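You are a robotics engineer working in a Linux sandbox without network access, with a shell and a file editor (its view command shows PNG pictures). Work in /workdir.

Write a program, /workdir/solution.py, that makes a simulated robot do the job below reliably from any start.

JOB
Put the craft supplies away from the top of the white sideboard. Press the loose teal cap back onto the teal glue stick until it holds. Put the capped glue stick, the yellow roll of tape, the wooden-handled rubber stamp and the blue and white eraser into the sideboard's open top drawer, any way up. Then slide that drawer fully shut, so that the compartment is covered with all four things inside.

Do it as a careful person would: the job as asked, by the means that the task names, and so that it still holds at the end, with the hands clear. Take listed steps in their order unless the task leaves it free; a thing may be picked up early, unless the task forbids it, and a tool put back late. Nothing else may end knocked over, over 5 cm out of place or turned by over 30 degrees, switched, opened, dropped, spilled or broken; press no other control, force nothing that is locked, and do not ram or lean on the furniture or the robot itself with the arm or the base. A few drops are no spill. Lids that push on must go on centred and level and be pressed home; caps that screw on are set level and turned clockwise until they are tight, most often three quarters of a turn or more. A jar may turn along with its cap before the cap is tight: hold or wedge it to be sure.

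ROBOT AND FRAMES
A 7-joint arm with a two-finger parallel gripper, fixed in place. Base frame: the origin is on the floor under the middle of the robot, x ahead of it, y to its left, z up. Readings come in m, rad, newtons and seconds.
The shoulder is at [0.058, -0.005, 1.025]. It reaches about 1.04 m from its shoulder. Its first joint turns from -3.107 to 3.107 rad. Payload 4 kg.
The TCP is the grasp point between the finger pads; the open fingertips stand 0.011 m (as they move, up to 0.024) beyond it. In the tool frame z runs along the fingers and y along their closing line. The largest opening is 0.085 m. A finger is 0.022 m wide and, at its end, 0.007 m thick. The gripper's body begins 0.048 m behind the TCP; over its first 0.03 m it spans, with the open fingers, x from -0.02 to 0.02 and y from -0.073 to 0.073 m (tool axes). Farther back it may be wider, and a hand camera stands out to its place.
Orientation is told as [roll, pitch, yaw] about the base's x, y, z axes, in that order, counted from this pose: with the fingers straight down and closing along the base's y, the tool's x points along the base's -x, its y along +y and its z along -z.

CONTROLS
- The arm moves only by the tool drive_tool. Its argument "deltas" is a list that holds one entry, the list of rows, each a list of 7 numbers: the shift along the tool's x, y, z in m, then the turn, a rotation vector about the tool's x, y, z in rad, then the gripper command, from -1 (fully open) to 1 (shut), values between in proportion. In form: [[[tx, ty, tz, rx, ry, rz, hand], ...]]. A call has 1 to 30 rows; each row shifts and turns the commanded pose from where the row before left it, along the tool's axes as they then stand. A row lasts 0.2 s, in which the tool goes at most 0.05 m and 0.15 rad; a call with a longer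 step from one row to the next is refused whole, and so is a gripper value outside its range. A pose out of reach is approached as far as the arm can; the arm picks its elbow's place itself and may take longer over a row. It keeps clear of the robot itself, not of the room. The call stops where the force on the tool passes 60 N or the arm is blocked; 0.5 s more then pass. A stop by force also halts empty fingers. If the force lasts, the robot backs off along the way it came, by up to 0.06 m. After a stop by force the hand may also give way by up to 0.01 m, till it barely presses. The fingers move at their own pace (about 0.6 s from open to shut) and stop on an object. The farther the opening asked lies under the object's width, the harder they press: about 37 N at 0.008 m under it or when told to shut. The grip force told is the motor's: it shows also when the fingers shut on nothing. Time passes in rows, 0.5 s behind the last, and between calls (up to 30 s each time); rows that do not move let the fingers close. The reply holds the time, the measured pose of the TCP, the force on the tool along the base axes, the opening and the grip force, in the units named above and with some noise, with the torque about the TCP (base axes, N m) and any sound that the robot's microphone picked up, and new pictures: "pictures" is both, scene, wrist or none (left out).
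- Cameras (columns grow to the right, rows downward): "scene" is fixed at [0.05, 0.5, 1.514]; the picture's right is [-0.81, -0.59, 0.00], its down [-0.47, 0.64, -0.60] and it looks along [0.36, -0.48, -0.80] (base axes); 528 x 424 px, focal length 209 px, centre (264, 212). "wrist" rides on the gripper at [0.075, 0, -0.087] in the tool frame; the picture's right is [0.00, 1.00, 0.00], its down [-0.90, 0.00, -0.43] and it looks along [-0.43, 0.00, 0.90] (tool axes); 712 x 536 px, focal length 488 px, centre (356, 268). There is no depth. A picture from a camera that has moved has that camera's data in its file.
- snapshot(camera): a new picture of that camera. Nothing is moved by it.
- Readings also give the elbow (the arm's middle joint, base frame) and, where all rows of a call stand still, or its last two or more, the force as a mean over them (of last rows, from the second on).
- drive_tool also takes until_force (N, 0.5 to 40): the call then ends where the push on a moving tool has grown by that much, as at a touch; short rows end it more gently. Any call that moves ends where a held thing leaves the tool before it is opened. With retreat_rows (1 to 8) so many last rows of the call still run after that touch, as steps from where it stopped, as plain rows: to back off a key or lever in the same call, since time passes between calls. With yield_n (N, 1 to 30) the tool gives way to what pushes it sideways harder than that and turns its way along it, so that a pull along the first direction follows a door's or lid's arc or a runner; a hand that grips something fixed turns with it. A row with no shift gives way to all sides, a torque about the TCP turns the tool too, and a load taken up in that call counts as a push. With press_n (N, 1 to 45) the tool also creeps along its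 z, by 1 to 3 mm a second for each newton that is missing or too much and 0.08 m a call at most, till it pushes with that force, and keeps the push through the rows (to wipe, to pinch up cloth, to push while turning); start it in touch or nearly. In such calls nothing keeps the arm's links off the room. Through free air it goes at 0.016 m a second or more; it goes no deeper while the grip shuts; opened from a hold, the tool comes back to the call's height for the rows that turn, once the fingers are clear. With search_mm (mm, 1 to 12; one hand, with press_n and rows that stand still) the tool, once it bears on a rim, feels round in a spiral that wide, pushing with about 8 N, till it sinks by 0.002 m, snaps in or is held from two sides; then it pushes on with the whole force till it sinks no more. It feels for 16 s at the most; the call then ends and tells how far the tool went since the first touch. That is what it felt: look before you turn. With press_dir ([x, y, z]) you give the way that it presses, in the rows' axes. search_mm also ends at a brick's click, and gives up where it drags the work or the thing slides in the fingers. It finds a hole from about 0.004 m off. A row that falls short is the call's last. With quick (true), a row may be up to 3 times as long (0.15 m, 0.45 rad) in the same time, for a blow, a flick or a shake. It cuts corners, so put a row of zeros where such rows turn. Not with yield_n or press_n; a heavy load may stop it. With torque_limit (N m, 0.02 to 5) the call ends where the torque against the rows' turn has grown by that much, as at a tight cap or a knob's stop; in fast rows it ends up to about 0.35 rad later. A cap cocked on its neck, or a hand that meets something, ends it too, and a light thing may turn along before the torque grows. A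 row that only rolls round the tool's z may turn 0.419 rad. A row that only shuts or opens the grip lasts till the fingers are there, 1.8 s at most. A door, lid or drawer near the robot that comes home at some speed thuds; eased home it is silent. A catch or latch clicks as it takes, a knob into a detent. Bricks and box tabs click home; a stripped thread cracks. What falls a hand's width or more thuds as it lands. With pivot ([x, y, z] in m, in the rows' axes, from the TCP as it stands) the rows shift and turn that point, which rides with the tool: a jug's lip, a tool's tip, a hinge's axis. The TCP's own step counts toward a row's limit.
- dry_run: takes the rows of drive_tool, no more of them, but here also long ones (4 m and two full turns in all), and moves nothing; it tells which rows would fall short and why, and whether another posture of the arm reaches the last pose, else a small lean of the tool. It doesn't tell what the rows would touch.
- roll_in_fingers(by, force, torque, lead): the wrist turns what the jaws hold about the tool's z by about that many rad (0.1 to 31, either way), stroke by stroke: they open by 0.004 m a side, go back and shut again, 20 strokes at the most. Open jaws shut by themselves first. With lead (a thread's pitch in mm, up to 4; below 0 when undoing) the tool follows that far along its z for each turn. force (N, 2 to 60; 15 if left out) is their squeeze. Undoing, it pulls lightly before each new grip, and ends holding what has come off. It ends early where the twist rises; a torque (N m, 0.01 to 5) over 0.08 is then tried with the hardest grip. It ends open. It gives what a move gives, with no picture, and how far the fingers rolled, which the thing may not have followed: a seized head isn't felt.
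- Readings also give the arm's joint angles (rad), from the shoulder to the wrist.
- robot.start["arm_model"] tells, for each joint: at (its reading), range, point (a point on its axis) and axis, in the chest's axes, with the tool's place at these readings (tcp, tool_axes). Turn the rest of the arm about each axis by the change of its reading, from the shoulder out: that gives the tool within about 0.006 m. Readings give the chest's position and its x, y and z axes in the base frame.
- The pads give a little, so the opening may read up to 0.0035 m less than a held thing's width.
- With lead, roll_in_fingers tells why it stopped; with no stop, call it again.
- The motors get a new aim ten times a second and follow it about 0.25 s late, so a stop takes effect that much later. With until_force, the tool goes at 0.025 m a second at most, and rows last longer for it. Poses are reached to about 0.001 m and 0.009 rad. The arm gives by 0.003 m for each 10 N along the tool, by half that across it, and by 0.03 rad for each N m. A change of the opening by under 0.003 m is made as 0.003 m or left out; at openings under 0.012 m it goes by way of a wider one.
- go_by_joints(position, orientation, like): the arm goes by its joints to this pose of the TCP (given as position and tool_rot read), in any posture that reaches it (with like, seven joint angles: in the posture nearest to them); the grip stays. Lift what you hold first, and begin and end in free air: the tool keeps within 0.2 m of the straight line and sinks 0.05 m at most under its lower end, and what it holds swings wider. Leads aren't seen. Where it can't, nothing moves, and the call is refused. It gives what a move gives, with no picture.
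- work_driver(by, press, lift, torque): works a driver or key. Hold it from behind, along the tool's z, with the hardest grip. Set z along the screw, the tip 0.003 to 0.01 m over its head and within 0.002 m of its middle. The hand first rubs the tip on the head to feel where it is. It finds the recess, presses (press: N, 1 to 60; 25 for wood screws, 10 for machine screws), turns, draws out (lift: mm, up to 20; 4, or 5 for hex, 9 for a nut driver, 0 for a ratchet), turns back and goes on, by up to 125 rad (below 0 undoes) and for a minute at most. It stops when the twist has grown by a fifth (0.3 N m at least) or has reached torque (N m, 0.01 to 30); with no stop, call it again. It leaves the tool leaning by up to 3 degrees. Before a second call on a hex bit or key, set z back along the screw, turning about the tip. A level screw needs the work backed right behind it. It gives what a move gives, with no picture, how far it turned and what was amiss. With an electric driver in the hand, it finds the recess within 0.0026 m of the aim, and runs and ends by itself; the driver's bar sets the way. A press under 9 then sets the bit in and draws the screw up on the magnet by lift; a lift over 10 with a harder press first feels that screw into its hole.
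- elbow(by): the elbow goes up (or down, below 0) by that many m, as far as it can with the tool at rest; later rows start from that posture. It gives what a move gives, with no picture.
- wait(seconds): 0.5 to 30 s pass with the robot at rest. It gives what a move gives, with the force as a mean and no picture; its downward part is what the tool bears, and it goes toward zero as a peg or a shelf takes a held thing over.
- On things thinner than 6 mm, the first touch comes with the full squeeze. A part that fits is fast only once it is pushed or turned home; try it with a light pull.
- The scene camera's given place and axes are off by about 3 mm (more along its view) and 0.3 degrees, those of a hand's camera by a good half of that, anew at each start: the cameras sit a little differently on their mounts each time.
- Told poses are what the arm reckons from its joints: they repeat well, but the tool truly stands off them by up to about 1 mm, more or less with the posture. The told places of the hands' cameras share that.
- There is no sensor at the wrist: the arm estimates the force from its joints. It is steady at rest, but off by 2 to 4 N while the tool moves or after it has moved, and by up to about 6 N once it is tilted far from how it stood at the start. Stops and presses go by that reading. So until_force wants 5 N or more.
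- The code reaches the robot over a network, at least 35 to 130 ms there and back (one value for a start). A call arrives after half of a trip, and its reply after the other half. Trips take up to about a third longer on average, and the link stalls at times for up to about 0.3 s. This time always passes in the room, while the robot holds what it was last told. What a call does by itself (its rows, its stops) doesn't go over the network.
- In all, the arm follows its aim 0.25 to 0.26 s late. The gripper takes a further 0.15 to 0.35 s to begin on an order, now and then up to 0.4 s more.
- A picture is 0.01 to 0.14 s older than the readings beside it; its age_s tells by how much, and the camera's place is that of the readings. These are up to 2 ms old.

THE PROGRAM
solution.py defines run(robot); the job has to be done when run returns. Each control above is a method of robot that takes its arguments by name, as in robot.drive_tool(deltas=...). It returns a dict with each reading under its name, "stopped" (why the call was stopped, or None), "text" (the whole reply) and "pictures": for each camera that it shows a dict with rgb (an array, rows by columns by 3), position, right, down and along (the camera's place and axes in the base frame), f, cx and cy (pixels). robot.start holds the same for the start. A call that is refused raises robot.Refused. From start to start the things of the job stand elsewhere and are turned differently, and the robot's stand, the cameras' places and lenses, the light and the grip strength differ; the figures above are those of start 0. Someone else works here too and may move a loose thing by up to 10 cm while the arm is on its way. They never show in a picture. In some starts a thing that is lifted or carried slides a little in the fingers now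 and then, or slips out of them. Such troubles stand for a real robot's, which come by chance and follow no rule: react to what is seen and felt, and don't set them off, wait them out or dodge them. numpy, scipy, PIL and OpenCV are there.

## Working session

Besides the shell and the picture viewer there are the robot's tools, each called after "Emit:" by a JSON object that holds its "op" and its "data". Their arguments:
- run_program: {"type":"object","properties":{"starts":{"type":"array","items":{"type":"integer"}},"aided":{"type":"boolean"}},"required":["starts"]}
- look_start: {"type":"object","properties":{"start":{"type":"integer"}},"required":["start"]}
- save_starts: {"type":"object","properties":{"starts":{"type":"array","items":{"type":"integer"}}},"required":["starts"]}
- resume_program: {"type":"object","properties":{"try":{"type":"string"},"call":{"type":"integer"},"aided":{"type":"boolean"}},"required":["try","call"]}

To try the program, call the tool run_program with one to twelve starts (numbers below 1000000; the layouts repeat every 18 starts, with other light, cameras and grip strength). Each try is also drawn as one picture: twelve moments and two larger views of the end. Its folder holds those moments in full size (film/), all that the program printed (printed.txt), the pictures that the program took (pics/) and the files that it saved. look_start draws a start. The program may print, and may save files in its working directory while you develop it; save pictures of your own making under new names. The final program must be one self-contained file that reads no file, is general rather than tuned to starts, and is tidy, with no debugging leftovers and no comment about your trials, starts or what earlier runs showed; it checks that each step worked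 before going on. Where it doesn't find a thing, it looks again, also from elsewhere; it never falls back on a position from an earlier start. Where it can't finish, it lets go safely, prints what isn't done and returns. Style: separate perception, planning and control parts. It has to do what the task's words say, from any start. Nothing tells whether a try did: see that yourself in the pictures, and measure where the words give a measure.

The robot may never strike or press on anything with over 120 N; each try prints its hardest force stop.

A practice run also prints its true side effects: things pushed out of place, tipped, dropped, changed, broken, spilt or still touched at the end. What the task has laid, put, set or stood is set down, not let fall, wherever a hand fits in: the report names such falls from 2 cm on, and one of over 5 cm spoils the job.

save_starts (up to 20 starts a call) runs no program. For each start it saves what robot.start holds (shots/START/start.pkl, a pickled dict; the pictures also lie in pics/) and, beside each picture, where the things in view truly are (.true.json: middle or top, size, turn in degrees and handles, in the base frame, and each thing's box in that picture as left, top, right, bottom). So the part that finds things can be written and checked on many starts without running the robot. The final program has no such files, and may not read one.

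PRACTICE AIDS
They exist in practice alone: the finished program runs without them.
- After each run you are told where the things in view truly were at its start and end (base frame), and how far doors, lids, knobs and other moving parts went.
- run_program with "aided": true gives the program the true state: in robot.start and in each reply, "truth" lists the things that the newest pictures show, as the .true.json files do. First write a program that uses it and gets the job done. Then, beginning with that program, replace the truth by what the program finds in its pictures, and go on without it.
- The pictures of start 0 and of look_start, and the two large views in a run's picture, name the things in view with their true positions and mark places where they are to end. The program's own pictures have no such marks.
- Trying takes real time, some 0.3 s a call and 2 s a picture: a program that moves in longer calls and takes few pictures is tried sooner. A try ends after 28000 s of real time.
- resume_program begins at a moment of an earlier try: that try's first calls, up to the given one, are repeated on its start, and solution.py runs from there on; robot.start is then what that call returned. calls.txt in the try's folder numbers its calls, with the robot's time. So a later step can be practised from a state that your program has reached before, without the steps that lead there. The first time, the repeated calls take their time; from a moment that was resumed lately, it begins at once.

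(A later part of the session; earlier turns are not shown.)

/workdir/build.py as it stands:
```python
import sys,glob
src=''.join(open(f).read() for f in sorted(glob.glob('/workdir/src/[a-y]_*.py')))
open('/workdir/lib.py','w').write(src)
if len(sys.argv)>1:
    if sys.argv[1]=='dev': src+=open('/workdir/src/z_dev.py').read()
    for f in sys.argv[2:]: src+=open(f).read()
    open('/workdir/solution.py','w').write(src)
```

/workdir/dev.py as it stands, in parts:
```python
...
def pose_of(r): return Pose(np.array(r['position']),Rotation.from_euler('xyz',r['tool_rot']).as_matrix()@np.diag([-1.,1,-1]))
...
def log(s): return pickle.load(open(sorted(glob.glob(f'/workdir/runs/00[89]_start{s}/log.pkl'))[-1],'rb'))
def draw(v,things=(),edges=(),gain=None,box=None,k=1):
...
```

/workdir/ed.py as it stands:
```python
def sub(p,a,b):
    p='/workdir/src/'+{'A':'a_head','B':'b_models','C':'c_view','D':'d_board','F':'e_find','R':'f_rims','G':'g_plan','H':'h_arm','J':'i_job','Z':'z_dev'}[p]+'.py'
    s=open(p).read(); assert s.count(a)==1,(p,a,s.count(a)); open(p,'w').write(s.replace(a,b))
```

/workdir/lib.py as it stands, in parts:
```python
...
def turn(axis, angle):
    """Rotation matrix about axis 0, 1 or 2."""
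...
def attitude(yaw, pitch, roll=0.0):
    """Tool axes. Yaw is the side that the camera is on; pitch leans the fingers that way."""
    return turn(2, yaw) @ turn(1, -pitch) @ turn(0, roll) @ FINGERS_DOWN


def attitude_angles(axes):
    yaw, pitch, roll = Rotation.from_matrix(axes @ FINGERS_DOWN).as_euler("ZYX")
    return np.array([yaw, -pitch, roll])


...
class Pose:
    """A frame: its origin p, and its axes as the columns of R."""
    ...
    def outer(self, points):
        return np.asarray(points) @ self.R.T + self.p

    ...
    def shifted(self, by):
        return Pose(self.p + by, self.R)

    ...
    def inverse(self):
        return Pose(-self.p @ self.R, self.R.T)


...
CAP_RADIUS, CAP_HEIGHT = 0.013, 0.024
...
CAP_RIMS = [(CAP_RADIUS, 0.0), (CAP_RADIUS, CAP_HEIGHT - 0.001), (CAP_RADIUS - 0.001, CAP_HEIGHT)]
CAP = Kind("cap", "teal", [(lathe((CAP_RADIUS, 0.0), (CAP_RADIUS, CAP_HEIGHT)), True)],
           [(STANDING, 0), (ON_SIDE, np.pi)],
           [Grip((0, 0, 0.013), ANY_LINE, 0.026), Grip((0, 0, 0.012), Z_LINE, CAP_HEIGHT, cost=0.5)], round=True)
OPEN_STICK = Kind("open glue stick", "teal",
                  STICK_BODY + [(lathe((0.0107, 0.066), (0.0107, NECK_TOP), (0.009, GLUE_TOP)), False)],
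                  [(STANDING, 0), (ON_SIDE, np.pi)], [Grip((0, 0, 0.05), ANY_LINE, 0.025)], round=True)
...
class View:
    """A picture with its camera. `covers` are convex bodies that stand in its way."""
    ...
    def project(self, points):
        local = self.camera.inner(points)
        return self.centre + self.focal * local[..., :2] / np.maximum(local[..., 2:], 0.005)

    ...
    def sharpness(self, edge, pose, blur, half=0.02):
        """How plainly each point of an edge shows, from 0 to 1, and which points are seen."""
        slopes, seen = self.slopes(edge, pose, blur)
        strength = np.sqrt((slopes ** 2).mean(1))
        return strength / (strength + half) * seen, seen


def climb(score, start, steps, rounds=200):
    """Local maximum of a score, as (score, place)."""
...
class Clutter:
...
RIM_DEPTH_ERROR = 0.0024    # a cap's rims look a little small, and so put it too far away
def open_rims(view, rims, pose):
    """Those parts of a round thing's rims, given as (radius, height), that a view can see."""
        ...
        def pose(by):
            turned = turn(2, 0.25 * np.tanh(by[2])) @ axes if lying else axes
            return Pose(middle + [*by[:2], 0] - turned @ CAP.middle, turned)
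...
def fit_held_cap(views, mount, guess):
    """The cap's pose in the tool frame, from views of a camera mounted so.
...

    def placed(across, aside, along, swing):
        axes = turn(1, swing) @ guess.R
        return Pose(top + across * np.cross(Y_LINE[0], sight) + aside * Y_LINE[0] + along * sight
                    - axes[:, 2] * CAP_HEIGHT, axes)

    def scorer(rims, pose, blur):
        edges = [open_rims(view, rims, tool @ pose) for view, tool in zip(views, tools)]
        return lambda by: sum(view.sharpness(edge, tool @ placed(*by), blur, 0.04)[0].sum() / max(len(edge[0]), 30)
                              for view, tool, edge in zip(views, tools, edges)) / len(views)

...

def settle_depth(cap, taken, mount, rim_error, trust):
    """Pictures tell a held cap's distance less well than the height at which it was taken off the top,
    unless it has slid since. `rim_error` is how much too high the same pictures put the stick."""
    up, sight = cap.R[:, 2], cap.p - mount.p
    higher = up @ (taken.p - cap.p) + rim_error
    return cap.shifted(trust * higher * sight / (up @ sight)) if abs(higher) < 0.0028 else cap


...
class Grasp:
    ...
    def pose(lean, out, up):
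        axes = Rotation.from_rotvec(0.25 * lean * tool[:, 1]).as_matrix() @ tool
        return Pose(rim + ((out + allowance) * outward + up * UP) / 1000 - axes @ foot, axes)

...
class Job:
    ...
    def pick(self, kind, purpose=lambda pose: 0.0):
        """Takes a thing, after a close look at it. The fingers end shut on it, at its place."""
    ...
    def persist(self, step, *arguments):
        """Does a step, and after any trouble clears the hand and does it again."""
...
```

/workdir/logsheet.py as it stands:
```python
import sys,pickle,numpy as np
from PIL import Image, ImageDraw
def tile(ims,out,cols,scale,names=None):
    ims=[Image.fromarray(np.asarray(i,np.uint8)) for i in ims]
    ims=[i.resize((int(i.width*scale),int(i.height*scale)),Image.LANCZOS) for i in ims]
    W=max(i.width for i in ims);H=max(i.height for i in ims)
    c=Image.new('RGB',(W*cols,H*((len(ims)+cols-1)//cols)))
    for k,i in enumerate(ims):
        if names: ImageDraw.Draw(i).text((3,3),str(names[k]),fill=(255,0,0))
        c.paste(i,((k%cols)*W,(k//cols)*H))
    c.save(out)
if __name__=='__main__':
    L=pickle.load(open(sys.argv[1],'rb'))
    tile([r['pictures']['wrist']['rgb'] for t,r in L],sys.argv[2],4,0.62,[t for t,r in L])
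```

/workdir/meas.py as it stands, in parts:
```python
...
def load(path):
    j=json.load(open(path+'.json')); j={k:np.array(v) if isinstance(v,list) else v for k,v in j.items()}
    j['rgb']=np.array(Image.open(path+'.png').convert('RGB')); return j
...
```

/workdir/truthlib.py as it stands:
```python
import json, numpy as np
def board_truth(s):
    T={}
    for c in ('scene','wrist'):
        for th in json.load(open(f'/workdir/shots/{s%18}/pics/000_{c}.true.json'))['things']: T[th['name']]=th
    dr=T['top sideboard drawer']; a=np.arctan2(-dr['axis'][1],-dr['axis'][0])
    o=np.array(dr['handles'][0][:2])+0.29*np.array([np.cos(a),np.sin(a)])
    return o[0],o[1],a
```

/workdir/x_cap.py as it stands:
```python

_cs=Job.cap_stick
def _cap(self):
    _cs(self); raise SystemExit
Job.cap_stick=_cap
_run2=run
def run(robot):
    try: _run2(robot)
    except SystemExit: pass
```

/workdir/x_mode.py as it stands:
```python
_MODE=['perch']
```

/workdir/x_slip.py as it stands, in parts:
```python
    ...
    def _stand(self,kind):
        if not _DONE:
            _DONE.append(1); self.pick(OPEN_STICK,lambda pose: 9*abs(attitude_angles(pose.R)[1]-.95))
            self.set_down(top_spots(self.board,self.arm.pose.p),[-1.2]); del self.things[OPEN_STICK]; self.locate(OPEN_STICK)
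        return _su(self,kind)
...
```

```bash
cd /workdir && grep -n "" runs/028_start0/trace.txt | sed -E 's/, /,/g' | grep -v fit_rims | tail -75 | cut -c1-170
```

```text
261:=plan_grasps [<grasp <[0.7268,0.1569,0.829] [0.17,0.45,-0.0]> 0.026 0.052> <grasp <[0.7271,0.1556,0.829] [0.35,0.45,-0.0]> 0.026 0.052> ..]
262:=can_do True
263:=choose_grasp <grasp <[0.7268,0.1569,0.829] [0.17,0.45,-0.0]> 0.026 0.052>
264:  #88 8 t256.8 p[0.7073,0.154,0.9346] w0.0853 F[-2.28,-1.91,-0.86] q[0.0,0.7,-0.4,1.4,0.4,0.7,-0.4]   g0.1 PIC35
265:>refresh _ _ cap
266:=find <cap [0.7339,0.1589,0.812] up1.00 L0.94>
267:=find <open glue stick [0.8256,0.2132,0.8418] up1.00 L0.72>
268:=find <tape [0.7683,0.2862,0.8075] up1.00 L0.77>
269:=find <stamp [0.799,0.0932,0.839] up1.00 L0.95>
270:=refresh <cap [0.7339,0.1589,0.812] up1.00 L0.83>
271:>choose_grasp _ <cap [0.7339,0.1589,0.812] up1.00 L0.83> _
272:=plan_grasps [<grasp <[0.7266,0.1577,0.829] [0.17,0.45,-0.0]> 0.026 0.052> <grasp <[0.7269,0.1564,0.829] [0.35,0.45,-0.0]> 0.026 0.052> ..]
273:=can_do True
274:=choose_grasp <grasp <[0.7266,0.1577,0.829] [0.17,0.45,-0.0]> 0.026 0.052>
275:  #90 5 t260.0 p[0.7075,0.1553,0.9345] w0.0525 F[-1.78,-2.66,-0.78] q[0.0,0.7,-0.3,1.4,0.4,0.7,-0.4]   g0.0 
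276:  #91 11 t262.8 p[0.717,0.1564,0.8812] w0.0525 F[-2.2,-0.6,0.1] q[0.1,0.8,-0.3,1.4,0.5,0.6,-0.4] until_force=8   g0.1 
277:  #92 1 t263.6 p[0.717,0.1562,0.8816] w0.0525 F[-2.25,-0.57,0.12] q[0.1,0.8,-0.3,1.4,0.5,0.6,-0.4]   g0.0 PIC36
278:=match [0.9334 0.9991]
279:  #93 11 t266.5 p[0.7269,0.1587,0.8285] w0.0525 F[-2.7,-1.8,0.1] q[0.1,0.8,-0.2,1.4,0.5,0.5,-0.4] until_force=8   g0.0 
280:  #94 5 t268.6 p[0.7268,0.1586,0.8289] w0.0264 F[-2.7,-1.75,0.12] q[0.1,0.8,-0.2,1.4,0.5,0.5,-0.4]   g36.5 
281:>measure_fit _ <[-0.0062,-0.0,0.0291] [0.2,0.44,-0.08]> 1
282:>locate _ open glue stick
283:=locate <open glue stick [0.8251,0.2122,0.8418] up1.00 L0.74>
284:=plan_stick_views [[<[0.7676,0.1879,0.841] [-0.12,0.45,-0.0]> <[0.7729,0.2301,0.8409] [-0.12,0.45,-0.0]>] [<[0.7761,0.1867,0.8409] [0.28,0.45,-0.0]> <[0.7646,0.2276,0
285:  #95 8 t270.9 p[0.7671,0.1892,0.841] w0.0264 F[-1.88,-0.79,-0.22] q[0.3,0.9,-0.1,1.2,0.4,0.7,-0.8]   g36.7 PIC37
286:  #96 6 t272.7 p[0.7725,0.231,0.8406] w0.0264 F[-2.42,-1.58,-0.31] q[0.4,1.0,-0.1,1.1,0.4,0.7,-0.8]   g36.5 PIC38
289:=neck_rim [0.8247,0.2116,0.8784]
290:=fit_held_cap <[-0.0071,-0.002,0.0254] [0.21,0.51,-0.1]>
291:=settle_depth <[-0.0073,-0.002,0.0257] [0.21,0.51,-0.1]>
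292:  #97 9 t276.1 p[0.8175,0.2109,0.9242] w0.0264 F[-0.87,-0.63,-0.65] q[0.3,1.0,-0.1,0.9,0.4,0.9,-0.7]   g36.7 
293:=measure_fit [arr [0.8247,0.2116,0.8784]]
294:  #98 6 t278.0 p[0.8106,0.2124,0.914] w0.0264 F[-1.46,-1.01,0.1] q[0.5,0.9,0.2,1.3,0.6,0.4,-1.0]   g37.0 
295:  #99 4 t279.4 p[0.8115,0.2116,0.9126] w0.0264 F[-1.89,-2.0,3.45] q[0.5,0.9,0.2,1.3,0.6,0.4,-1.0]   g36.6 
296:note thread False [-0.4  0.5 16.4]
297:  #100 4 t280.9 p[0.8114,0.2104,0.9409] w0.0264 F[-2.9,-1.2,-2.0] q[0.5,0.8,0.2,1.2,0.6,0.5,-1.0]   g36.9 
298:>measure_fit _ <[-0.0062,-0.0,0.0291] [0.2,0.44,-0.08]> 0.5
299:>locate _ open glue stick
300:=locate <open glue stick [0.8247,0.2116,0.8418] up1.00 L0.74>
301:=plan_stick_views [[<[0.7682,0.1904,0.856] [-0.12,0.52,-0.0]> <[0.7747,0.2422,0.8559] [-0.12,0.52,-0.0]>] [<[0.7735,0.2323,0.8559] [-0.12,0.52,-0.0]> <[0.7669,0.1805,
302:  #101 9 t283.4 p[0.7683,0.1911,0.8558] w0.0264 F[-2.49,-2.59,0.3] q[0.3,0.9,-0.0,1.2,0.5,0.6,-0.8]   g36.8 PIC39
303:  #102 7 t285.5 p[0.7743,0.243,0.8558] w0.0264 F[-3.19,-2.84,0.15] q[0.4,0.9,-0.0,1.1,0.5,0.7,-0.9]   g36.9 PIC40
306:=neck_rim [0.8243,0.2119,0.8787]
307:=fit_held_cap <[-0.0077,-0.0019,0.026] [0.21,0.52,-0.1]>
308:=settle_depth <[-0.0074,-0.0019,0.0257] [0.21,0.52,-0.1]>
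309:  #103 9 t288.9 p[0.8173,0.2119,0.9247] w0.0264 F[-0.7,-1.32,0.16] q[0.3,0.9,-0.1,0.9,0.4,0.9,-0.7]   g36.7 
310:=measure_fit [arr [0.8243,0.2119,0.8787]]
311:  #104 6 t290.7 p[0.8096,0.2129,0.9145] w0.0264 F[-0.87,-1.96,-0.54] q[0.5,0.9,0.2,1.3,0.6,0.4,-1.1]   g36.9 
312:  #105 4 t292.2 p[0.8101,0.2118,0.9119] w0.0264 F[-0.92,-1.22,0.77] q[0.5,0.9,0.2,1.3,0.6,0.4,-1.1]   g36.7 
313:  #106 5 t293.8 p[0.8094,0.2115,0.905] w0.0264 F[-0.72,-0.91,0.29] q[0.5,0.9,0.2,1.3,0.6,0.4,-1.1]   g36.9 
314:  #107 5 t295.4 p[0.8093,0.2124,0.9043] w0.0264 F[-1.95,-0.24,3.5] q[0.6,0.9,0.3,1.3,0.6,0.4,-1.1]   g36.7 
315:note thread False [-1.2  0.8  8. ]
316:  #108 4 t296.9 p[0.8091,0.2115,0.9306] w0.0264 F[-3.7,-1.4,-0.3] q[0.5,0.8,0.2,1.3,0.6,0.4,-1.0]   g37.1 
317:>measure_fit _ <[-0.0062,-0.0,0.0291] [0.2,0.44,-0.08]> 0
318:>locate _ open glue stick
319:=locate <open glue stick [0.8243,0.2119,0.8418] up1.00 L0.74>
320:=plan_stick_views [[<[0.7677,0.1908,0.856] [-0.12,0.53,-0.0]> <[0.7742,0.2426,0.8559] [-0.12,0.53,-0.0]>] [<[0.7729,0.2326,0.8559] [-0.12,0.53,-0.0]> <[0.7664,0.1808,
321:  #109 9 t299.4 p[0.7677,0.1916,0.8552] w0.0264 F[-1.83,-1.26,-1.14] q[0.4,0.9,-0.0,1.3,0.5,0.6,-0.8]   g37.0 PIC41
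322:  #110 7 t301.5 p[0.7738,0.2431,0.855] w0.0264 F[-1.85,-1.45,-1.9] q[0.4,0.9,-0.0,1.1,0.5,0.7,-0.9]   g36.7 PIC42
325:=neck_rim [0.8255,0.2111,0.8789]
326:=fit_held_cap <[-0.0046,-0.002,0.0256] [0.2,0.42,-0.08]>
327:=settle_depth <[-0.0046,-0.002,0.0256] [0.2,0.42,-0.08]>
328:  #111 9 t304.9 p[0.8188,0.2108,0.9239] w0.0264 F[-2.12,-0.87,-0.14] q[0.3,1.0,-0.1,0.7,0.4,1.1,-0.6]   g37.3 
329:=measure_fit [arr [0.8255,0.2111,0.8789]]
330:  #112 6 t306.8 p[0.8129,0.2121,0.9132] w0.0264 F[-3.2,-1.56,-0.03] q[0.4,0.9,-0.0,1.1,0.6,0.6,-0.9]   g37.1 
331:  #113 4 t308.2 p[0.8125,0.2104,0.9105] w0.0264 F[-3.3,-0.7,0.41] q[0.4,0.9,0.0,1.1,0.6,0.6,-0.9]   g37.1 
332:  #114 5 t309.9 p[0.812,0.2112,0.9057] w0.0264 F[-2.19,-0.02,0.15] q[0.4,0.9,0.0,1.2,0.6,0.6,-0.9]   g36.6 
333:  #115 5 t311.6 p[0.8121,0.21,0.9006] w0.0264 F[-2.12,-0.88,2.0] q[0.4,0.9,0.0,1.2,0.6,0.6,-0.9]   g36.8 
334:  #116 4 t313.2 p[0.8156,0.2102,0.9006] w0.0264 F[-2.16,-1.01,0.99] q[0.4,0.9,0.0,1.1,0.6,0.6,-0.9]   g36.9 
335:  #117 6 t315.1 p[0.8217,0.2095,0.9002] w0.0264 F[-2.04,-0.03,0.7] q[0.3,1.1,-0.2,0.7,0.4,1.0,-0.6]   g36.8 
336:  #118 4 t316.5 p[0.8201,0.2097,0.8988] w0.0264 F[-1.33,-0.63,-0.73] q[0.3,1.0,-0.2,0.7,0.4,1.0,-0.6]   g37.0 
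337:note thread True [ 0.7 -0.3  0.5]
338:>press_cap _ [0.8255,0.2111,0.8789]
339:  #119 7 t318.5 p[0.8206,0.2102,0.8959] w0.0264 F[-3.9,-0.8,1.7] q[0.3,1.0,-0.2,0.7,0.4,1.0,-0.6] until_force=18 STOP: the force on the tool changed by as much as was
340:  #120 2 t319.5 p[0.8195,0.2101,0.9102] w0.0264 F[-2.6,-1.2,-1.1] q[0.3,1.0,-0.2,0.7,0.4,1.1,-0.6]   g36.9 
341:=press_cap True
```

```bash
cd /workdir && python - <<'E'
import re,glob,numpy as np
for d in sorted(glob.glob('runs/02[0-9]_start*')):
    t=open(d+'/trace.txt').read().split('\n'); out=[]
    for l in t:
        if l.startswith('>measure_fit'):
            m=re.findall(r'\[([^\]]*)\]',l); 
            if len(m)<2: continue
            tk=[np.array(eval(x)) for x in m[:2]]; trust=l.split()[-1]
        if l.startswith('=neck_rim ['): rim=eval(l[10:])[2]
        if l.startswith('=fit_held_cap') and 'tk' in dir():
            m=[np.array(eval(x)) for x in re.findall(r'\[([^\]]*)\]',l)]
            out.append(f"t{trust} dp{np.round((m[0]-tk[0])*1e3,1).tolist()} sw{m[1][1]-tk[1][1]:+.2f} rim{(rim-.876)*1e3:+.1f}")
        if l.startswith('note thread') and out: out[-1]+=' '+l.split()[2]
    print(d[5:],' | '.join(out))
E
```

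```text
Traceback (most recent call last):
  File "<stdin>", line 12, in <module>
NameError: name 'rim' is not defined
```

```bash
cd /workdir && cat > st.py <<'E'
import re,glob,sys,numpy as np
for d in sorted(sum((glob.glob(f'runs/{a}_start*') for a in sys.argv[1:]),[])):
    t=open(d+'/trace.txt').read().split('\n'); out=[]; rim=.876; tk=None
    for l in t:
        if l.startswith('>measure_fit'):
            m=re.findall(r'\[([^\]]*)\]',l)
            if len(m)<2: continue
            tk=[np.array(eval(x)) for x in m[:2]]; trust=l.split()[-1]
        if l.startswith('=neck_rim ['): rim=eval(l[10:])[2]
        if l.startswith('=fit_held_cap') and tk:
            m=[np.array(eval(x)) for x in re.findall(r'\[([^\]]*)\]',l)]
            out.append(f"t{trust} dp{np.round((m[0]-tk[0])*1e3,1).tolist()} sw{m[1][1]-tk[1][1]:+.2f} rim{(rim-.876)*1e3:+.1f}")
        if l.startswith('note thread') and out: out[-1]+=' '+l.split()[2]
    print(d[5:],' | '.join(out))
E
python st.py '02[2-9]'
```

```text
022_start12 t1 dp[0.7, -2.1, -4.4] sw+0.00 rim+0.0 True
022_start16 t1 dp[0.1, -0.9, 1.6] sw+0.00 rim+0.0 True
022_start17 t1 dp[2.1, -1.0, -2.3] sw+0.00 rim+0.0 True
022_start7 
022_start8 
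022_start9 t1 dp[0.7, -0.3, 1.7] sw+0.00 rim+0.0 True
023_start10 t1 dp[-2.7, 1.3, 0.3] sw+0.00 rim+0.1 True
023_start12 t1 dp[0.8, -2.1, -4.2] sw+0.00 rim+2.7 True
024_start13 
024_start9 
025_start13 t1 dp[-1.3, -0.7, 0.0] sw+0.00 rim-0.8 True
025_start7 
025_start8 
026_start3 
026_start7 
026_start8 t1 dp[0.2, 0.9, -2.6] sw+0.00 rim+2.2 True
027_start3 t1 dp[0.4, -0.8, -3.2] sw+0.00 rim+2.4 True
027_start7 t1 dp[1.5, -3.5, -0.4] sw+0.00 rim+0.8 True
028_start0 t1 dp[-1.3, -2.0, -3.6] sw+0.06 rim+2.4 | t1 dp[-0.9, -2.0, -3.7] sw+0.07 rim+2.4 False | t0.5 dp[-1.5, -1.9, -3.1] sw+0.08 rim+2.7 False | t0 dp[1.6, -2.0, -3.5] sw-0.02 rim+2.9 True
028_start1 t1 dp[-1.9, -0.0, -0.6] sw+0.00 rim+0.5 | t1 dp[-1.0, -0.0, -1.1] sw-0.01 rim+0.8 True
028_start4 t1 dp[-0.5, 3.4, 0.3] sw-0.01 rim-0.5 | t1 dp[-0.8, 3.4, 0.4] sw+0.00 rim+0.1 True
```

```bash
cd /workdir && cat > t22.py <<'E'
from dev import *
L=pickle.load(open('runs/028_start0/log.pkl','rb'))
mount=pose_of(L[0][1]).inverse()@View(L[0][1]['pictures']['wrist']).camera
ims=[];lab=[]
for idx in ((37,38),(41,42)):
    vs=[View(L[i][1]['pictures']['wrist']) for i in idx]
    guess=Pose(np.array([-0.0062,0,0.0291]),attitude(0.17,0.45).T)
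    cap=fit_held_cap(vs,mount,guess); raw=cap.shifted(RIM_DEPTH_ERROR*(cap.outer([0,0,CAP_HEIGHT])-mount.p)/np.linalg.norm(cap.outer([0,0,CAP_HEIGHT])-mount.p))
    print(cap.p,np.arcsin(cap.R[0,2]))
    for v,i in zip(vs,idx):
        w=v.camera@mount.inverse()@raw; c=v.project(w.outer(CAP.middle)).astype(int)
        box=(c[0]-90,c[1]-90,c[0]+90,c[1]+90)
        ims.append(draw(v,box=box,k=2.2)); lab.append(str(i))
        ims.append(draw(v,edges=[w.outer(open_rims(v,CAP_RIMS,w)[0])],box=box,k=2.2)); lab.append('')
tile(ims,'v/a.png',4,1,lab)
E
python t22.py
```

```text
[-0.0072 -0.002   0.0256] 0.5189072239964195
[-0.0074 -0.002   0.026 ] 0.5222092136504114
```

View /workdir/v/a.png

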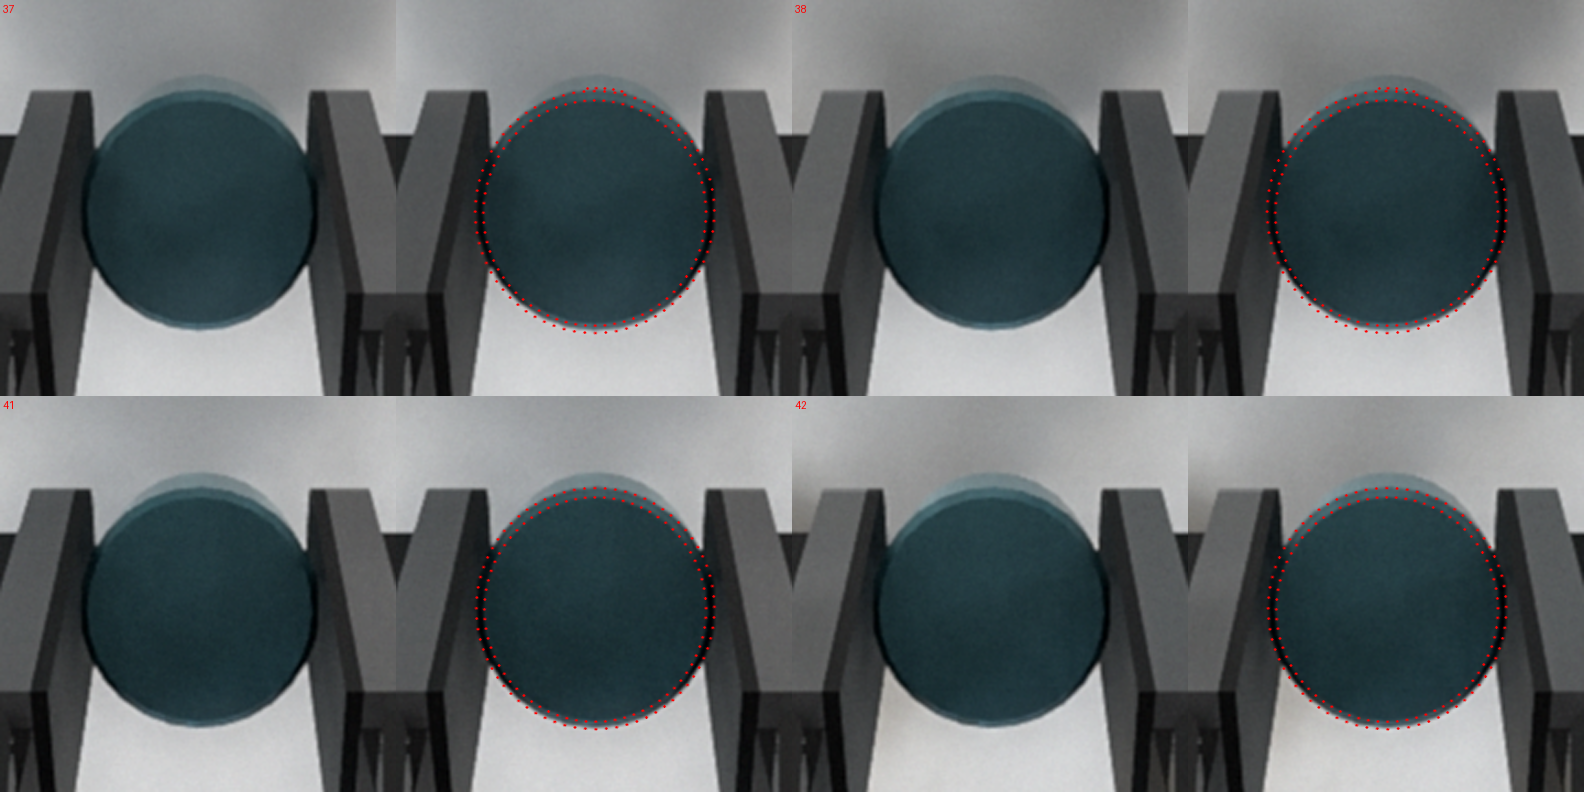

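```bash
cd /workdir && cp lib.py lib_old.py && python - <<'E'
s=open('src/f_rims.py').read(); a=s.index('    def scorer(rims, pose, blur):'); b=s.index('def settle_depth(')
s=s[:a]+'''    def top_score(pose, blur):
        edges = [open_rims(view, CAP_RIMS[1:], tool @ pose) for view, tool in zip(views, tools)]
        return lambda by: sum(view.sharpness(edge, tool @ placed(*by), blur, 0.04)[0].mean()
                              for view, tool, edge in zip(views, tools, edges))

    def foot_score(pose):
        """How plainly the mouth's rim shows, where it stands clear of the top's."""
        rims = [CAP_RIMS[0], (CAP_RADIUS + 0.0005, CAP_RIMS[1][1])]
        edges = [open_rims(view, rims, tool @ pose) for view, tool in zip(views, tools)]
        return sum(((view.sharpness(edge, tool @ pose, 1.0, 0.02)[0] - 0.3) * (edge[0][:, 2] == 0)).sum()
                   for view, tool, edge in zip(views, tools, edges))

    grid = itertools.product(np.arange(-10, 11) * 0.0006, np.arange(-4, 5) * 0.0006, (-0.004, 0, 0.004, 0.008))
    by = max(grid, key=top_score(guess, 1.4))
    _, by = climb(top_score(placed(*by), 1.0), by, np.array([0.0003, 0.0003, 0.001]))
    swing = max(np.arange(-24, 25) * 0.01, key=lambda swing: foot_score(placed(*by, swing)) - 25 * abs(swing))
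    return placed(*by, swing).shifted(-RIM_DEPTH_ERROR * sight)


'''+s[b:]
s=s.replace("def placed(across, aside, along, swing):","def placed(across, aside, along, swing=0.0):")
open('src/f_rims.py','w').write(s)
E
python build.py; cat > t23.py <<'E'
from dev import *
import re,lib_old
for d in sorted(sum((glob.glob(f'runs/{a}_start*') for a in sys.argv[1:]),[])):
    if not os.path.exists(d+'/trace.txt'): continue
    t=open(d+'/trace.txt').read().split('\n'); pics=[]; tk=None; L=None
    for l in t:
        if l.startswith('>measure_fit'):
            m=re.findall(r'\[([^\]]*)\]',l)
            if len(m)>=2: tk=[np.array(eval(x)) for x in m[:2]]
        if 'PIC' in l: pics.append(int(l.split('PIC')[1]))
        if l.startswith('=fit_held_cap') and tk:
            L=L or pickle.load(open(d+'/log.pkl','rb'))
            mount=pose_of(L[0][1]).inverse()@View(L[0][1]['pictures']['wrist']).camera
            vs=[View(L[i][1]['pictures']['wrist']) for i in pics[-2:]]
            guess=Pose(tk[0],attitude(*tk[1]))
            o=lib_old.fit_held_cap(vs,mount,guess); n=fit_held_cap(vs,mount,guess)
            sw=lambda c:np.arcsin(c.R[0,2])-np.arcsin(guess.R[0,2])
            print(d[5:],pics[-2:],f'pitch {np.arcsin(guess.R[0,2]):.2f} old sw {sw(o):+.3f} new {sw(n):+.3f}',np.round(guess.R.T@(n.p-o.p)*1e3,1))
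E
python t23.py '02[2-9]'
```

```text
022_start12 [7, 8] pitch 0.35 old sw +0.000 new +0.000 [ 0. -0.  0.]
022_start16 [7, 8] pitch 0.35 old sw -0.002 new -0.010 [ 0.1  0.1 -0.1]
022_start17 [7, 8] pitch 0.25 old sw +0.002 new -0.020 [ 0.5 -0.3 -0. ]
022_start9 [7, 8] pitch 0.35 old sw +0.005 new +0.000 [0.1 0.1 0. ]
023_start10 [7, 8] pitch 0.56 old sw +0.013 new +0.000 [-0.   0.3  0. ]
023_start12 [7, 8] pitch 0.35 old sw -0.003 new -0.010 [ 0.1 -0.  -0.6]
025_start13 [22, 23] pitch 0.35 old sw -0.001 new +0.000 [0. 0. 0.]
026_start8 [38, 39] pitch 0.35 old sw +0.001 new +0.000 [0. 0. 0.]
027_start3 [47, 48] pitch 0.35 old sw +0.002 new -0.010 [ 0.3 -0.1  0. ]
027_start7 [29, 30] pitch 0.35 old sw -0.010 new -0.010 [-0.  -0.  -0.1]
028_start0 [7, 8] pitch 0.45 old sw +0.073 new +0.000 [1.7 0.6 0.6]
028_start0 [37, 38] pitch 0.45 old sw +0.071 new +0.000 [1.7 0.3 0.8]
028_start0 [39, 40] pitch 0.45 old sw +0.004 new +0.000 [0.1 0.  0. ]
028_start0 [41, 42] pitch 0.45 old sw +0.076 new +0.000 [1.8 0.3 1.3]
028_start1 [7, 8] pitch 0.14 old sw -0.001 new +0.000 [ 0.1 -0.   0.3]
028_start1 [15, 16] pitch 0.34 old sw -0.007 new -0.010 [ 0.   0.1 -0. ]
028_start4 [7, 8] pitch 0.35 old sw -0.004 new +0.000 [-0.1  0.  -0. ]
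028_start4 [15, 16] pitch 0.34 old sw -0.003 new -0.010 [ 0.2 -0.   0. ]
```

```bash
cd /workdir && python - <<'E'
from ed import sub
sub('R','''        edges = [open_rims(view, rims, tool @ pose) for view, tool in zip(views, tools)]
        return sum(((view.sharpness(edge, tool @ pose, 1.0, 0.02)[0] - 0.3) * (edge[0][:, 2] == 0)).sum()
                   for view, tool, edge in zip(views, tools, edges))
''','''        edges = [open_rims(view, rims, tool @ pose) for view, tool in zip(views, tools)]
        plain = np.concatenate([view.sharpness(edge, tool @ pose, 1.0, 0.04)[0][edge[0][:, 2] == 0]
                                for view, tool, edge in zip(views, tools, edges)])
        return (plain - 0.15).sum() / (len(plain) + 10)
''')
sub('R','- 25 * abs(swing))','- 0.3 * abs(swing))')
E
python build.py; python - <<'E'
s=open('t23.py').read()
s=s.replace("            print(d[5:]","""            ex=[]
            for e in (-.12,-.06,.06,.12):
                top=guess.outer([0,0,CAP_HEIGHT]); A=turn(1,e)@guess.R; ex.append(sw(fit_held_cap(vs,mount,Pose(top-A[:,2]*CAP_HEIGHT,A))))
            print(np.round(ex,2),d[5:]""")
open('t23.py','w').write(s)
E
python t23.py '02[2-9]'
```

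```text
[0.   0.   0.01 0.01] 022_start12 [7, 8] pitch 0.35 old sw +0.000 new +0.000 [ 0. -0.  0.]
[-0.01 -0.01 -0.    0.01] 022_start16 [7, 8] pitch 0.35 old sw -0.002 new -0.010 [ 0.1  0.1 -0.1]
[-0.02 -0.01  0.01  0.02] 022_start17 [7, 8] pitch 0.25 old sw +0.002 new -0.010 [ 0.2 -0.1 -0. ]
[0.   0.   0.01 0.02] 022_start9 [7, 8] pitch 0.35 old sw +0.005 new +0.000 [0.1 0.1 0. ]
[ 0.12  0.06 -0.05 -0.35] 023_start10 [7, 8] pitch 0.56 old sw +0.013 new +0.000 [-0.   0.3  0. ]
[-0.01 -0.01  0.    0.01] 023_start12 [7, 8] pitch 0.35 old sw -0.003 new +0.000 [ 0.   0.2 -0.6]
[0. 0. 0. 0.] 025_start13 [22, 23] pitch 0.35 old sw -0.001 new +0.000 [0. 0. 0.]
[0.   0.   0.   0.02] 026_start8 [38, 39] pitch 0.35 old sw +0.001 new +0.000 [0. 0. 0.]
[-0.01  0.    0.01  0.02] 027_start3 [47, 48] pitch 0.35 old sw +0.002 new +0.000 [ 0. -0.  0.]
[-0.01 -0.01 -0.01  0.  ] 027_start7 [29, 30] pitch 0.35 old sw -0.010 new -0.010 [-0.  -0.  -0.1]
[-0.  0.  0. -0.] 028_start0 [7, 8] pitch 0.45 old sw +0.073 new +0.000 [1.7 0.6 0.6]
[ 0.01  0.    0.   -0.  ] 028_start0 [37, 38] pitch 0.45 old sw +0.071 new +0.000 [1.7 0.3 0.8]
[ 0.01  0.    0.   -0.  ] 028_start0 [39, 40] pitch 0.45 old sw +0.004 new +0.000 [0.1 0.  0. ]
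[ 0.01  0.    0.   -0.  ] 028_start0 [41, 42] pitch 0.45 old sw +0.076 new +0.000 [1.8 0.3 1.3]
[-0.04 -0.02  0.01  0.05] 028_start1 [7, 8] pitch 0.14 old sw -0.001 new +0.000 [ 0.1 -0.   0.3]
[-0.01 -0.01  0.    0.  ] 028_start1 [15, 16] pitch 0.34 old sw -0.007 new -0.010 [ 0.   0.1 -0. ]
[-0.    0.04  0.    0.  ] 028_start4 [7, 8] pitch 0.35 old sw -0.004 new +0.000 [-0.1  0.  -0. ]
[-0.01  0.05  0.    0.01] 028_start4 [15, 16] pitch 0.34 old sw -0.003 new +0.000 [-0.1  0.   0. ]
```

```bash
cd /workdir && python - <<'E'
from ed import sub
sub('R','- 0.3 * abs(swing))','- 0.5 * abs(swing))')
E
echo "_MODE=['lay']" > x_mode.py; python build.py dev x_cap.py x_mode.py x_slip.py
```

```text
(no output)
```

Emit:
{"op": "run_program", "data": {"starts": [2,5], "aided": true}}

```text
start 2: the program ran to its end; ended at 81 s after 33 calls; force stops 0; side effects: glue stick/cap is still touched; picture: runs/029_start2/film.png
truly, at the start (base frame, m): glue stick middle [0.686, 0.237, 0.842], turned -101.0 degrees; washi tape roll middle [0.897, 0.041, 0.807], turned -6.0 degrees; top sideboard drawer inside top [0.58, 0.27, 0.576], turned -90.0 degrees; rubber stamp middle [0.81, -0.151, 0.839], turned 100.0 degrees; eraser middle [0.722, 0.092, 0.806], turned 46.0 degrees; top sideboard drawer middle [0.518, 0.27, 0.628], slid to 0.28 (shut 0.0, open 0.348); glue stick cap middle [0.73, 0.157, 0.812], turned 0.0 degrees
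truly, at the end (base frame, m): glue stick middle [0.684, 0.236, 0.858], turned -102.0 degrees; top sideboard drawer inside top [0.58, 0.27, 0.576], turned -90.0 degrees; rubber stamp middle [0.81, -0.151, 0.839], turned 100.0 degrees; eraser middle [0.722, 0.092, 0.806], turned 46.0 degrees; top sideboard drawer middle [0.518, 0.27, 0.628], slid to 0.28 (shut 0.0, open 0.348); glue stick cap middle [0.685, 0.237, 0.895], turned -4.0 degrees; kitchen scale middle [0.798, 0.447, 0.809], turned -90.0 degrees; measuring jug middle [0.968, 0.237, 0.872], turned -60.0 degrees; art brush middle [0.972, 0.05, 0.924], turned 94.0 degrees; art brush middle [0.983, 0.057, 0.926], turned 98.0 degrees; sponge middle [0.728, -0.11, 0.816]; tall glass middle [0.986, 0.035, 0.875], turned 0.0 degrees; art brush middle [1.0, 0.052, 0.926], turned 50.0 degrees; water mister middle [1.008, 0.447, 0.912], turned -90.0 degrees; thread spool middle [0.433, 0.216, 0.597], turned -86.0 degrees; thread spool middle [0.434, 0.264, 0.597], turned -102.0 degrees
truly, parts that move: top sideboard drawer slides from 0 (shut) to 348 (open) mm: 280 at the start, 280 to 280 on the way, 280 at the end; kitchen scale tare button slides from 0 (shut) to 2 (open) mm: -0 at the start, -0 to -0 on the way, -0 at the end; water mister trigger turns from 0 (shut) to 20 (open) degrees: -0 at the start, -0 to -0 on the way, -0 at the end; book press platen slides from 0 (shut) to 56 (open) mm: 0 at the start, 0 to 0 on the way, 0 at the end; Advent journal cover turns from 0 (shut) to 175 (open) degrees: -0 at the start, -0 to -0 on the way, -0 at the end
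Trying again: the open glue stick is not where it was.

start 5: the program ran to its end; ended at 86 s after 33 calls; force stops 0; side effects: glue stick/cap is still touched; picture: runs/029_start5/film.png
truly, at the start (base frame, m): glue stick middle [0.382, 0.624, 0.842], turned 138.0 degrees; washi tape roll middle [0.434, 0.604, 0.807], turned -31.0 degrees; top sideboard drawer inside top [0.219, 0.53, 0.576], turned -45.0 degrees; rubber stamp middle [0.477, 0.472, 0.839], turned -92.0 degrees; top sideboard drawer middle [0.176, 0.487, 0.628], slid to 0.28 (shut 0.0, open 0.348)
truly, at the end (base frame, m): glue stick middle [0.383, 0.625, 0.857], turned 138.0 degrees; washi tape roll middle [0.434, 0.604, 0.807], turned -31.0 degrees; rubber stamp middle [0.477, 0.472, 0.839], turned -92.0 degrees; eraser middle [0.436, 0.682, 0.806], turned -56.0 degrees; top sideboard drawer middle [0.176, 0.487, 0.628], slid to 0.28 (shut 0.0, open 0.348); glue stick cap middle [0.384, 0.627, 0.894], turned 49.0 degrees; measuring jug middle [0.501, 0.797, 0.872], turned -15.0 degrees; kitchen scale middle [0.233, 0.825, 0.809], turned -45.0 degrees; tall glass middle [0.657, 0.667, 0.875], turned 45.0 degrees; sponge middle [0.593, 0.366, 0.816]; water mister middle [0.382, 0.973, 0.912], turned -45.0 degrees; Advent journal middle [0.755, 0.501, 0.81], turned -45.0 degrees; Advent journal cover middle [0.756, 0.499, 0.819], turned to -0.0 degrees (shut 0.0, open 175.0)
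truly, parts that move: top sideboard drawer slides from 0 (shut) to 348 (open) mm: 280 at the start, 280 to 280 on the way, 280 at the end; kitchen scale tare button slides from 0 (shut) to 2 (open) mm: -0 at the start, -0 to -0 on the way, -0 at the end; Advent journal cover turns from 0 (shut) to 175 (open) degrees: -0 at the start, -0 to -0 on the way, -0 at the end
Trying again: the open glue stick is not where it was.
```

```bash
cd /workdir && python - <<'E'
s=open('x_slip.py').read()
s=s.replace("_DONE.append(1); self.pick(OPEN_STICK,lambda pose: 9*abs(attitude_angles(pose.R)[1]-.95))","_DONE.append(1); self.refresh=lambda v,k:self.things[k]; globals()['match']=lambda *a:(1,1)\n            self.pick(OPEN_STICK,lambda pose: 9*abs(attitude_angles(pose.R)[1]-.95)); del self.refresh; globals()['match']=_match")
open('x_slip.py','w').write(s)
E
python build.py dev x_cap.py x_mode.py x_slip.py
```

```text
(no output)
```

Emit:
{"op": "run_program", "data": {"starts": [2,5], "aided": true}}

```text
start 2: the program ran to its end; ended at 180 s after 69 calls; force stops 0; side effects: glue stick/cap is still touched; picture: runs/030_start2/film.png
truly, at the start (base frame, m): glue stick middle [0.686, 0.237, 0.842], turned -101.0 degrees; washi tape roll middle [0.897, 0.041, 0.807], turned -6.0 degrees; top sideboard drawer inside top [0.58, 0.27, 0.576], turned -90.0 degrees; rubber stamp middle [0.81, -0.151, 0.839], turned 100.0 degrees; eraser middle [0.722, 0.092, 0.806], turned 46.0 degrees; top sideboard drawer middle [0.518, 0.27, 0.628], slid to 0.28 (shut 0.0, open 0.348); glue stick cap middle [0.73, 0.157, 0.812], turned 0.0 degrees
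truly, at the end (base frame, m): glue stick middle [0.73, 0.216, 0.858], turned -102.0 degrees; top sideboard drawer inside top [0.58, 0.27, 0.576], turned -90.0 degrees; rubber stamp middle [0.81, -0.151, 0.839], turned 100.0 degrees; eraser middle [0.722, 0.092, 0.806], turned 46.0 degrees; top sideboard drawer middle [0.518, 0.27, 0.628], slid to 0.28 (shut 0.0, open 0.348); glue stick cap middle [0.731, 0.216, 0.895], turned -53.0 degrees; measuring jug middle [0.968, 0.237, 0.872], turned -60.0 degrees; kitchen scale middle [0.798, 0.447, 0.809], turned -90.0 degrees; art brush middle [0.972, 0.05, 0.924], turned 94.0 degrees; art brush middle [0.983, 0.057, 0.926], turned 98.0 degrees; art brush middle [1.0, 0.052, 0.926], turned 50.0 degrees; tall glass middle [0.986, 0.035, 0.875], turned 0.0 degrees; sponge middle [0.728, -0.11, 0.816]; water mister middle [1.008, 0.447, 0.912], turned -90.0 degrees; water mister trigger middle [1.008, 0.478, 0.98], turned to -0.0 degrees (shut 0.0, open 20.0); Advent journal middle [0.938, -0.129, 0.81], turned -90.0 degrees
truly, parts that move: top sideboard drawer slides from 0 (shut) to 348 (open) mm: 280 at the start, 280 to 280 on the way, 280 at the end; kitchen scale tare button slides from 0 (shut) to 2 (open) mm: -0 at the start, -0 to -0 on the way, -0 at the end; water mister trigger turns from 0 (shut) to 20 (open) degrees: -0 at the start, -0 to -0 on the way, -0 at the end; book press platen slides from 0 (shut) to 56 (open) mm: 0 at the start, 0 to 0 on the way, 0 at the end; Advent journal cover turns from 0 (shut) to 175 (open) degrees: -0 at the start, -0 to -0 on the way, -0 at the end

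start 5: the program ran to its end; ended at 166 s after 62 calls; force stops 0; side effects: glue stick/cap is still touched; picture: runs/030_start5/film.png
truly, at the start (base frame, m): glue stick middle [0.382, 0.624, 0.842], turned 138.0 degrees; washi tape roll middle [0.434, 0.604, 0.807], turned -31.0 degrees; top sideboard drawer inside top [0.219, 0.53, 0.576], turned -45.0 degrees; rubber stamp middle [0.477, 0.472, 0.839], turned -92.0 degrees; top sideboard drawer middle [0.176, 0.487, 0.628], slid to 0.28 (shut 0.0, open 0.348)
truly, at the end (base frame, m): glue stick middle [0.357, 0.616, 0.857], turned -145.0 degrees; washi tape roll middle [0.434, 0.604, 0.807], turned -31.0 degrees; rubber stamp middle [0.477, 0.472, 0.839], turned -92.0 degrees; eraser middle [0.436, 0.682, 0.806], turned -56.0 degrees; top sideboard drawer middle [0.176, 0.487, 0.628], slid to 0.28 (shut 0.0, open 0.348); glue stick cap middle [0.358, 0.617, 0.894], turned 36.0 degrees; measuring jug middle [0.501, 0.797, 0.872], turned -15.0 degrees; kitchen scale middle [0.233, 0.825, 0.809], turned -45.0 degrees; tall glass middle [0.657, 0.667, 0.875], turned 45.0 degrees; sponge middle [0.593, 0.366, 0.816]; water mister middle [0.382, 0.973, 0.912], turned -45.0 degrees; Advent journal middle [0.755, 0.501, 0.81], turned -45.0 degrees; Advent journal cover middle [0.756, 0.499, 0.819], turned to -0.0 degrees (shut 0.0, open 175.0)
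truly, parts that move: top sideboard drawer slides from 0 (shut) to 348 (open) mm: 280 at the start, 280 to 280 on the way, 280 at the end; kitchen scale tare button slides from 0 (shut) to 2 (open) mm: -0 at the start, -0 to -0 on the way, -0 at the end; Advent journal cover turns from 0 (shut) to 175 (open) degrees: -0 at the start, -0 to -0 on the way, -0 at the end; middle sideboard drawer slides from 0 (shut) to 348 (open) mm: 0 at the start, 0 to 0 on the way, 0 at the end
```

```bash
cd /workdir && python - <<'E'
from ed import sub
sub('J','''            with contextlib.suppress(Missing):
                self.persist(self.stow, kind)

    def shut_drawer''','''            try:
                self.persist(self.stow, kind)
            except Missing:
                print(f"The {kind.name} was set down in the drawer, but does not show there or on the top.")

    def shut_drawer''')
sub('J','grasps[0].crowding > 2.0:\n                    return','grasps[0].crowding > 5.0:\n                    return')
E
python build.py dev
```

```text
(no output)
```

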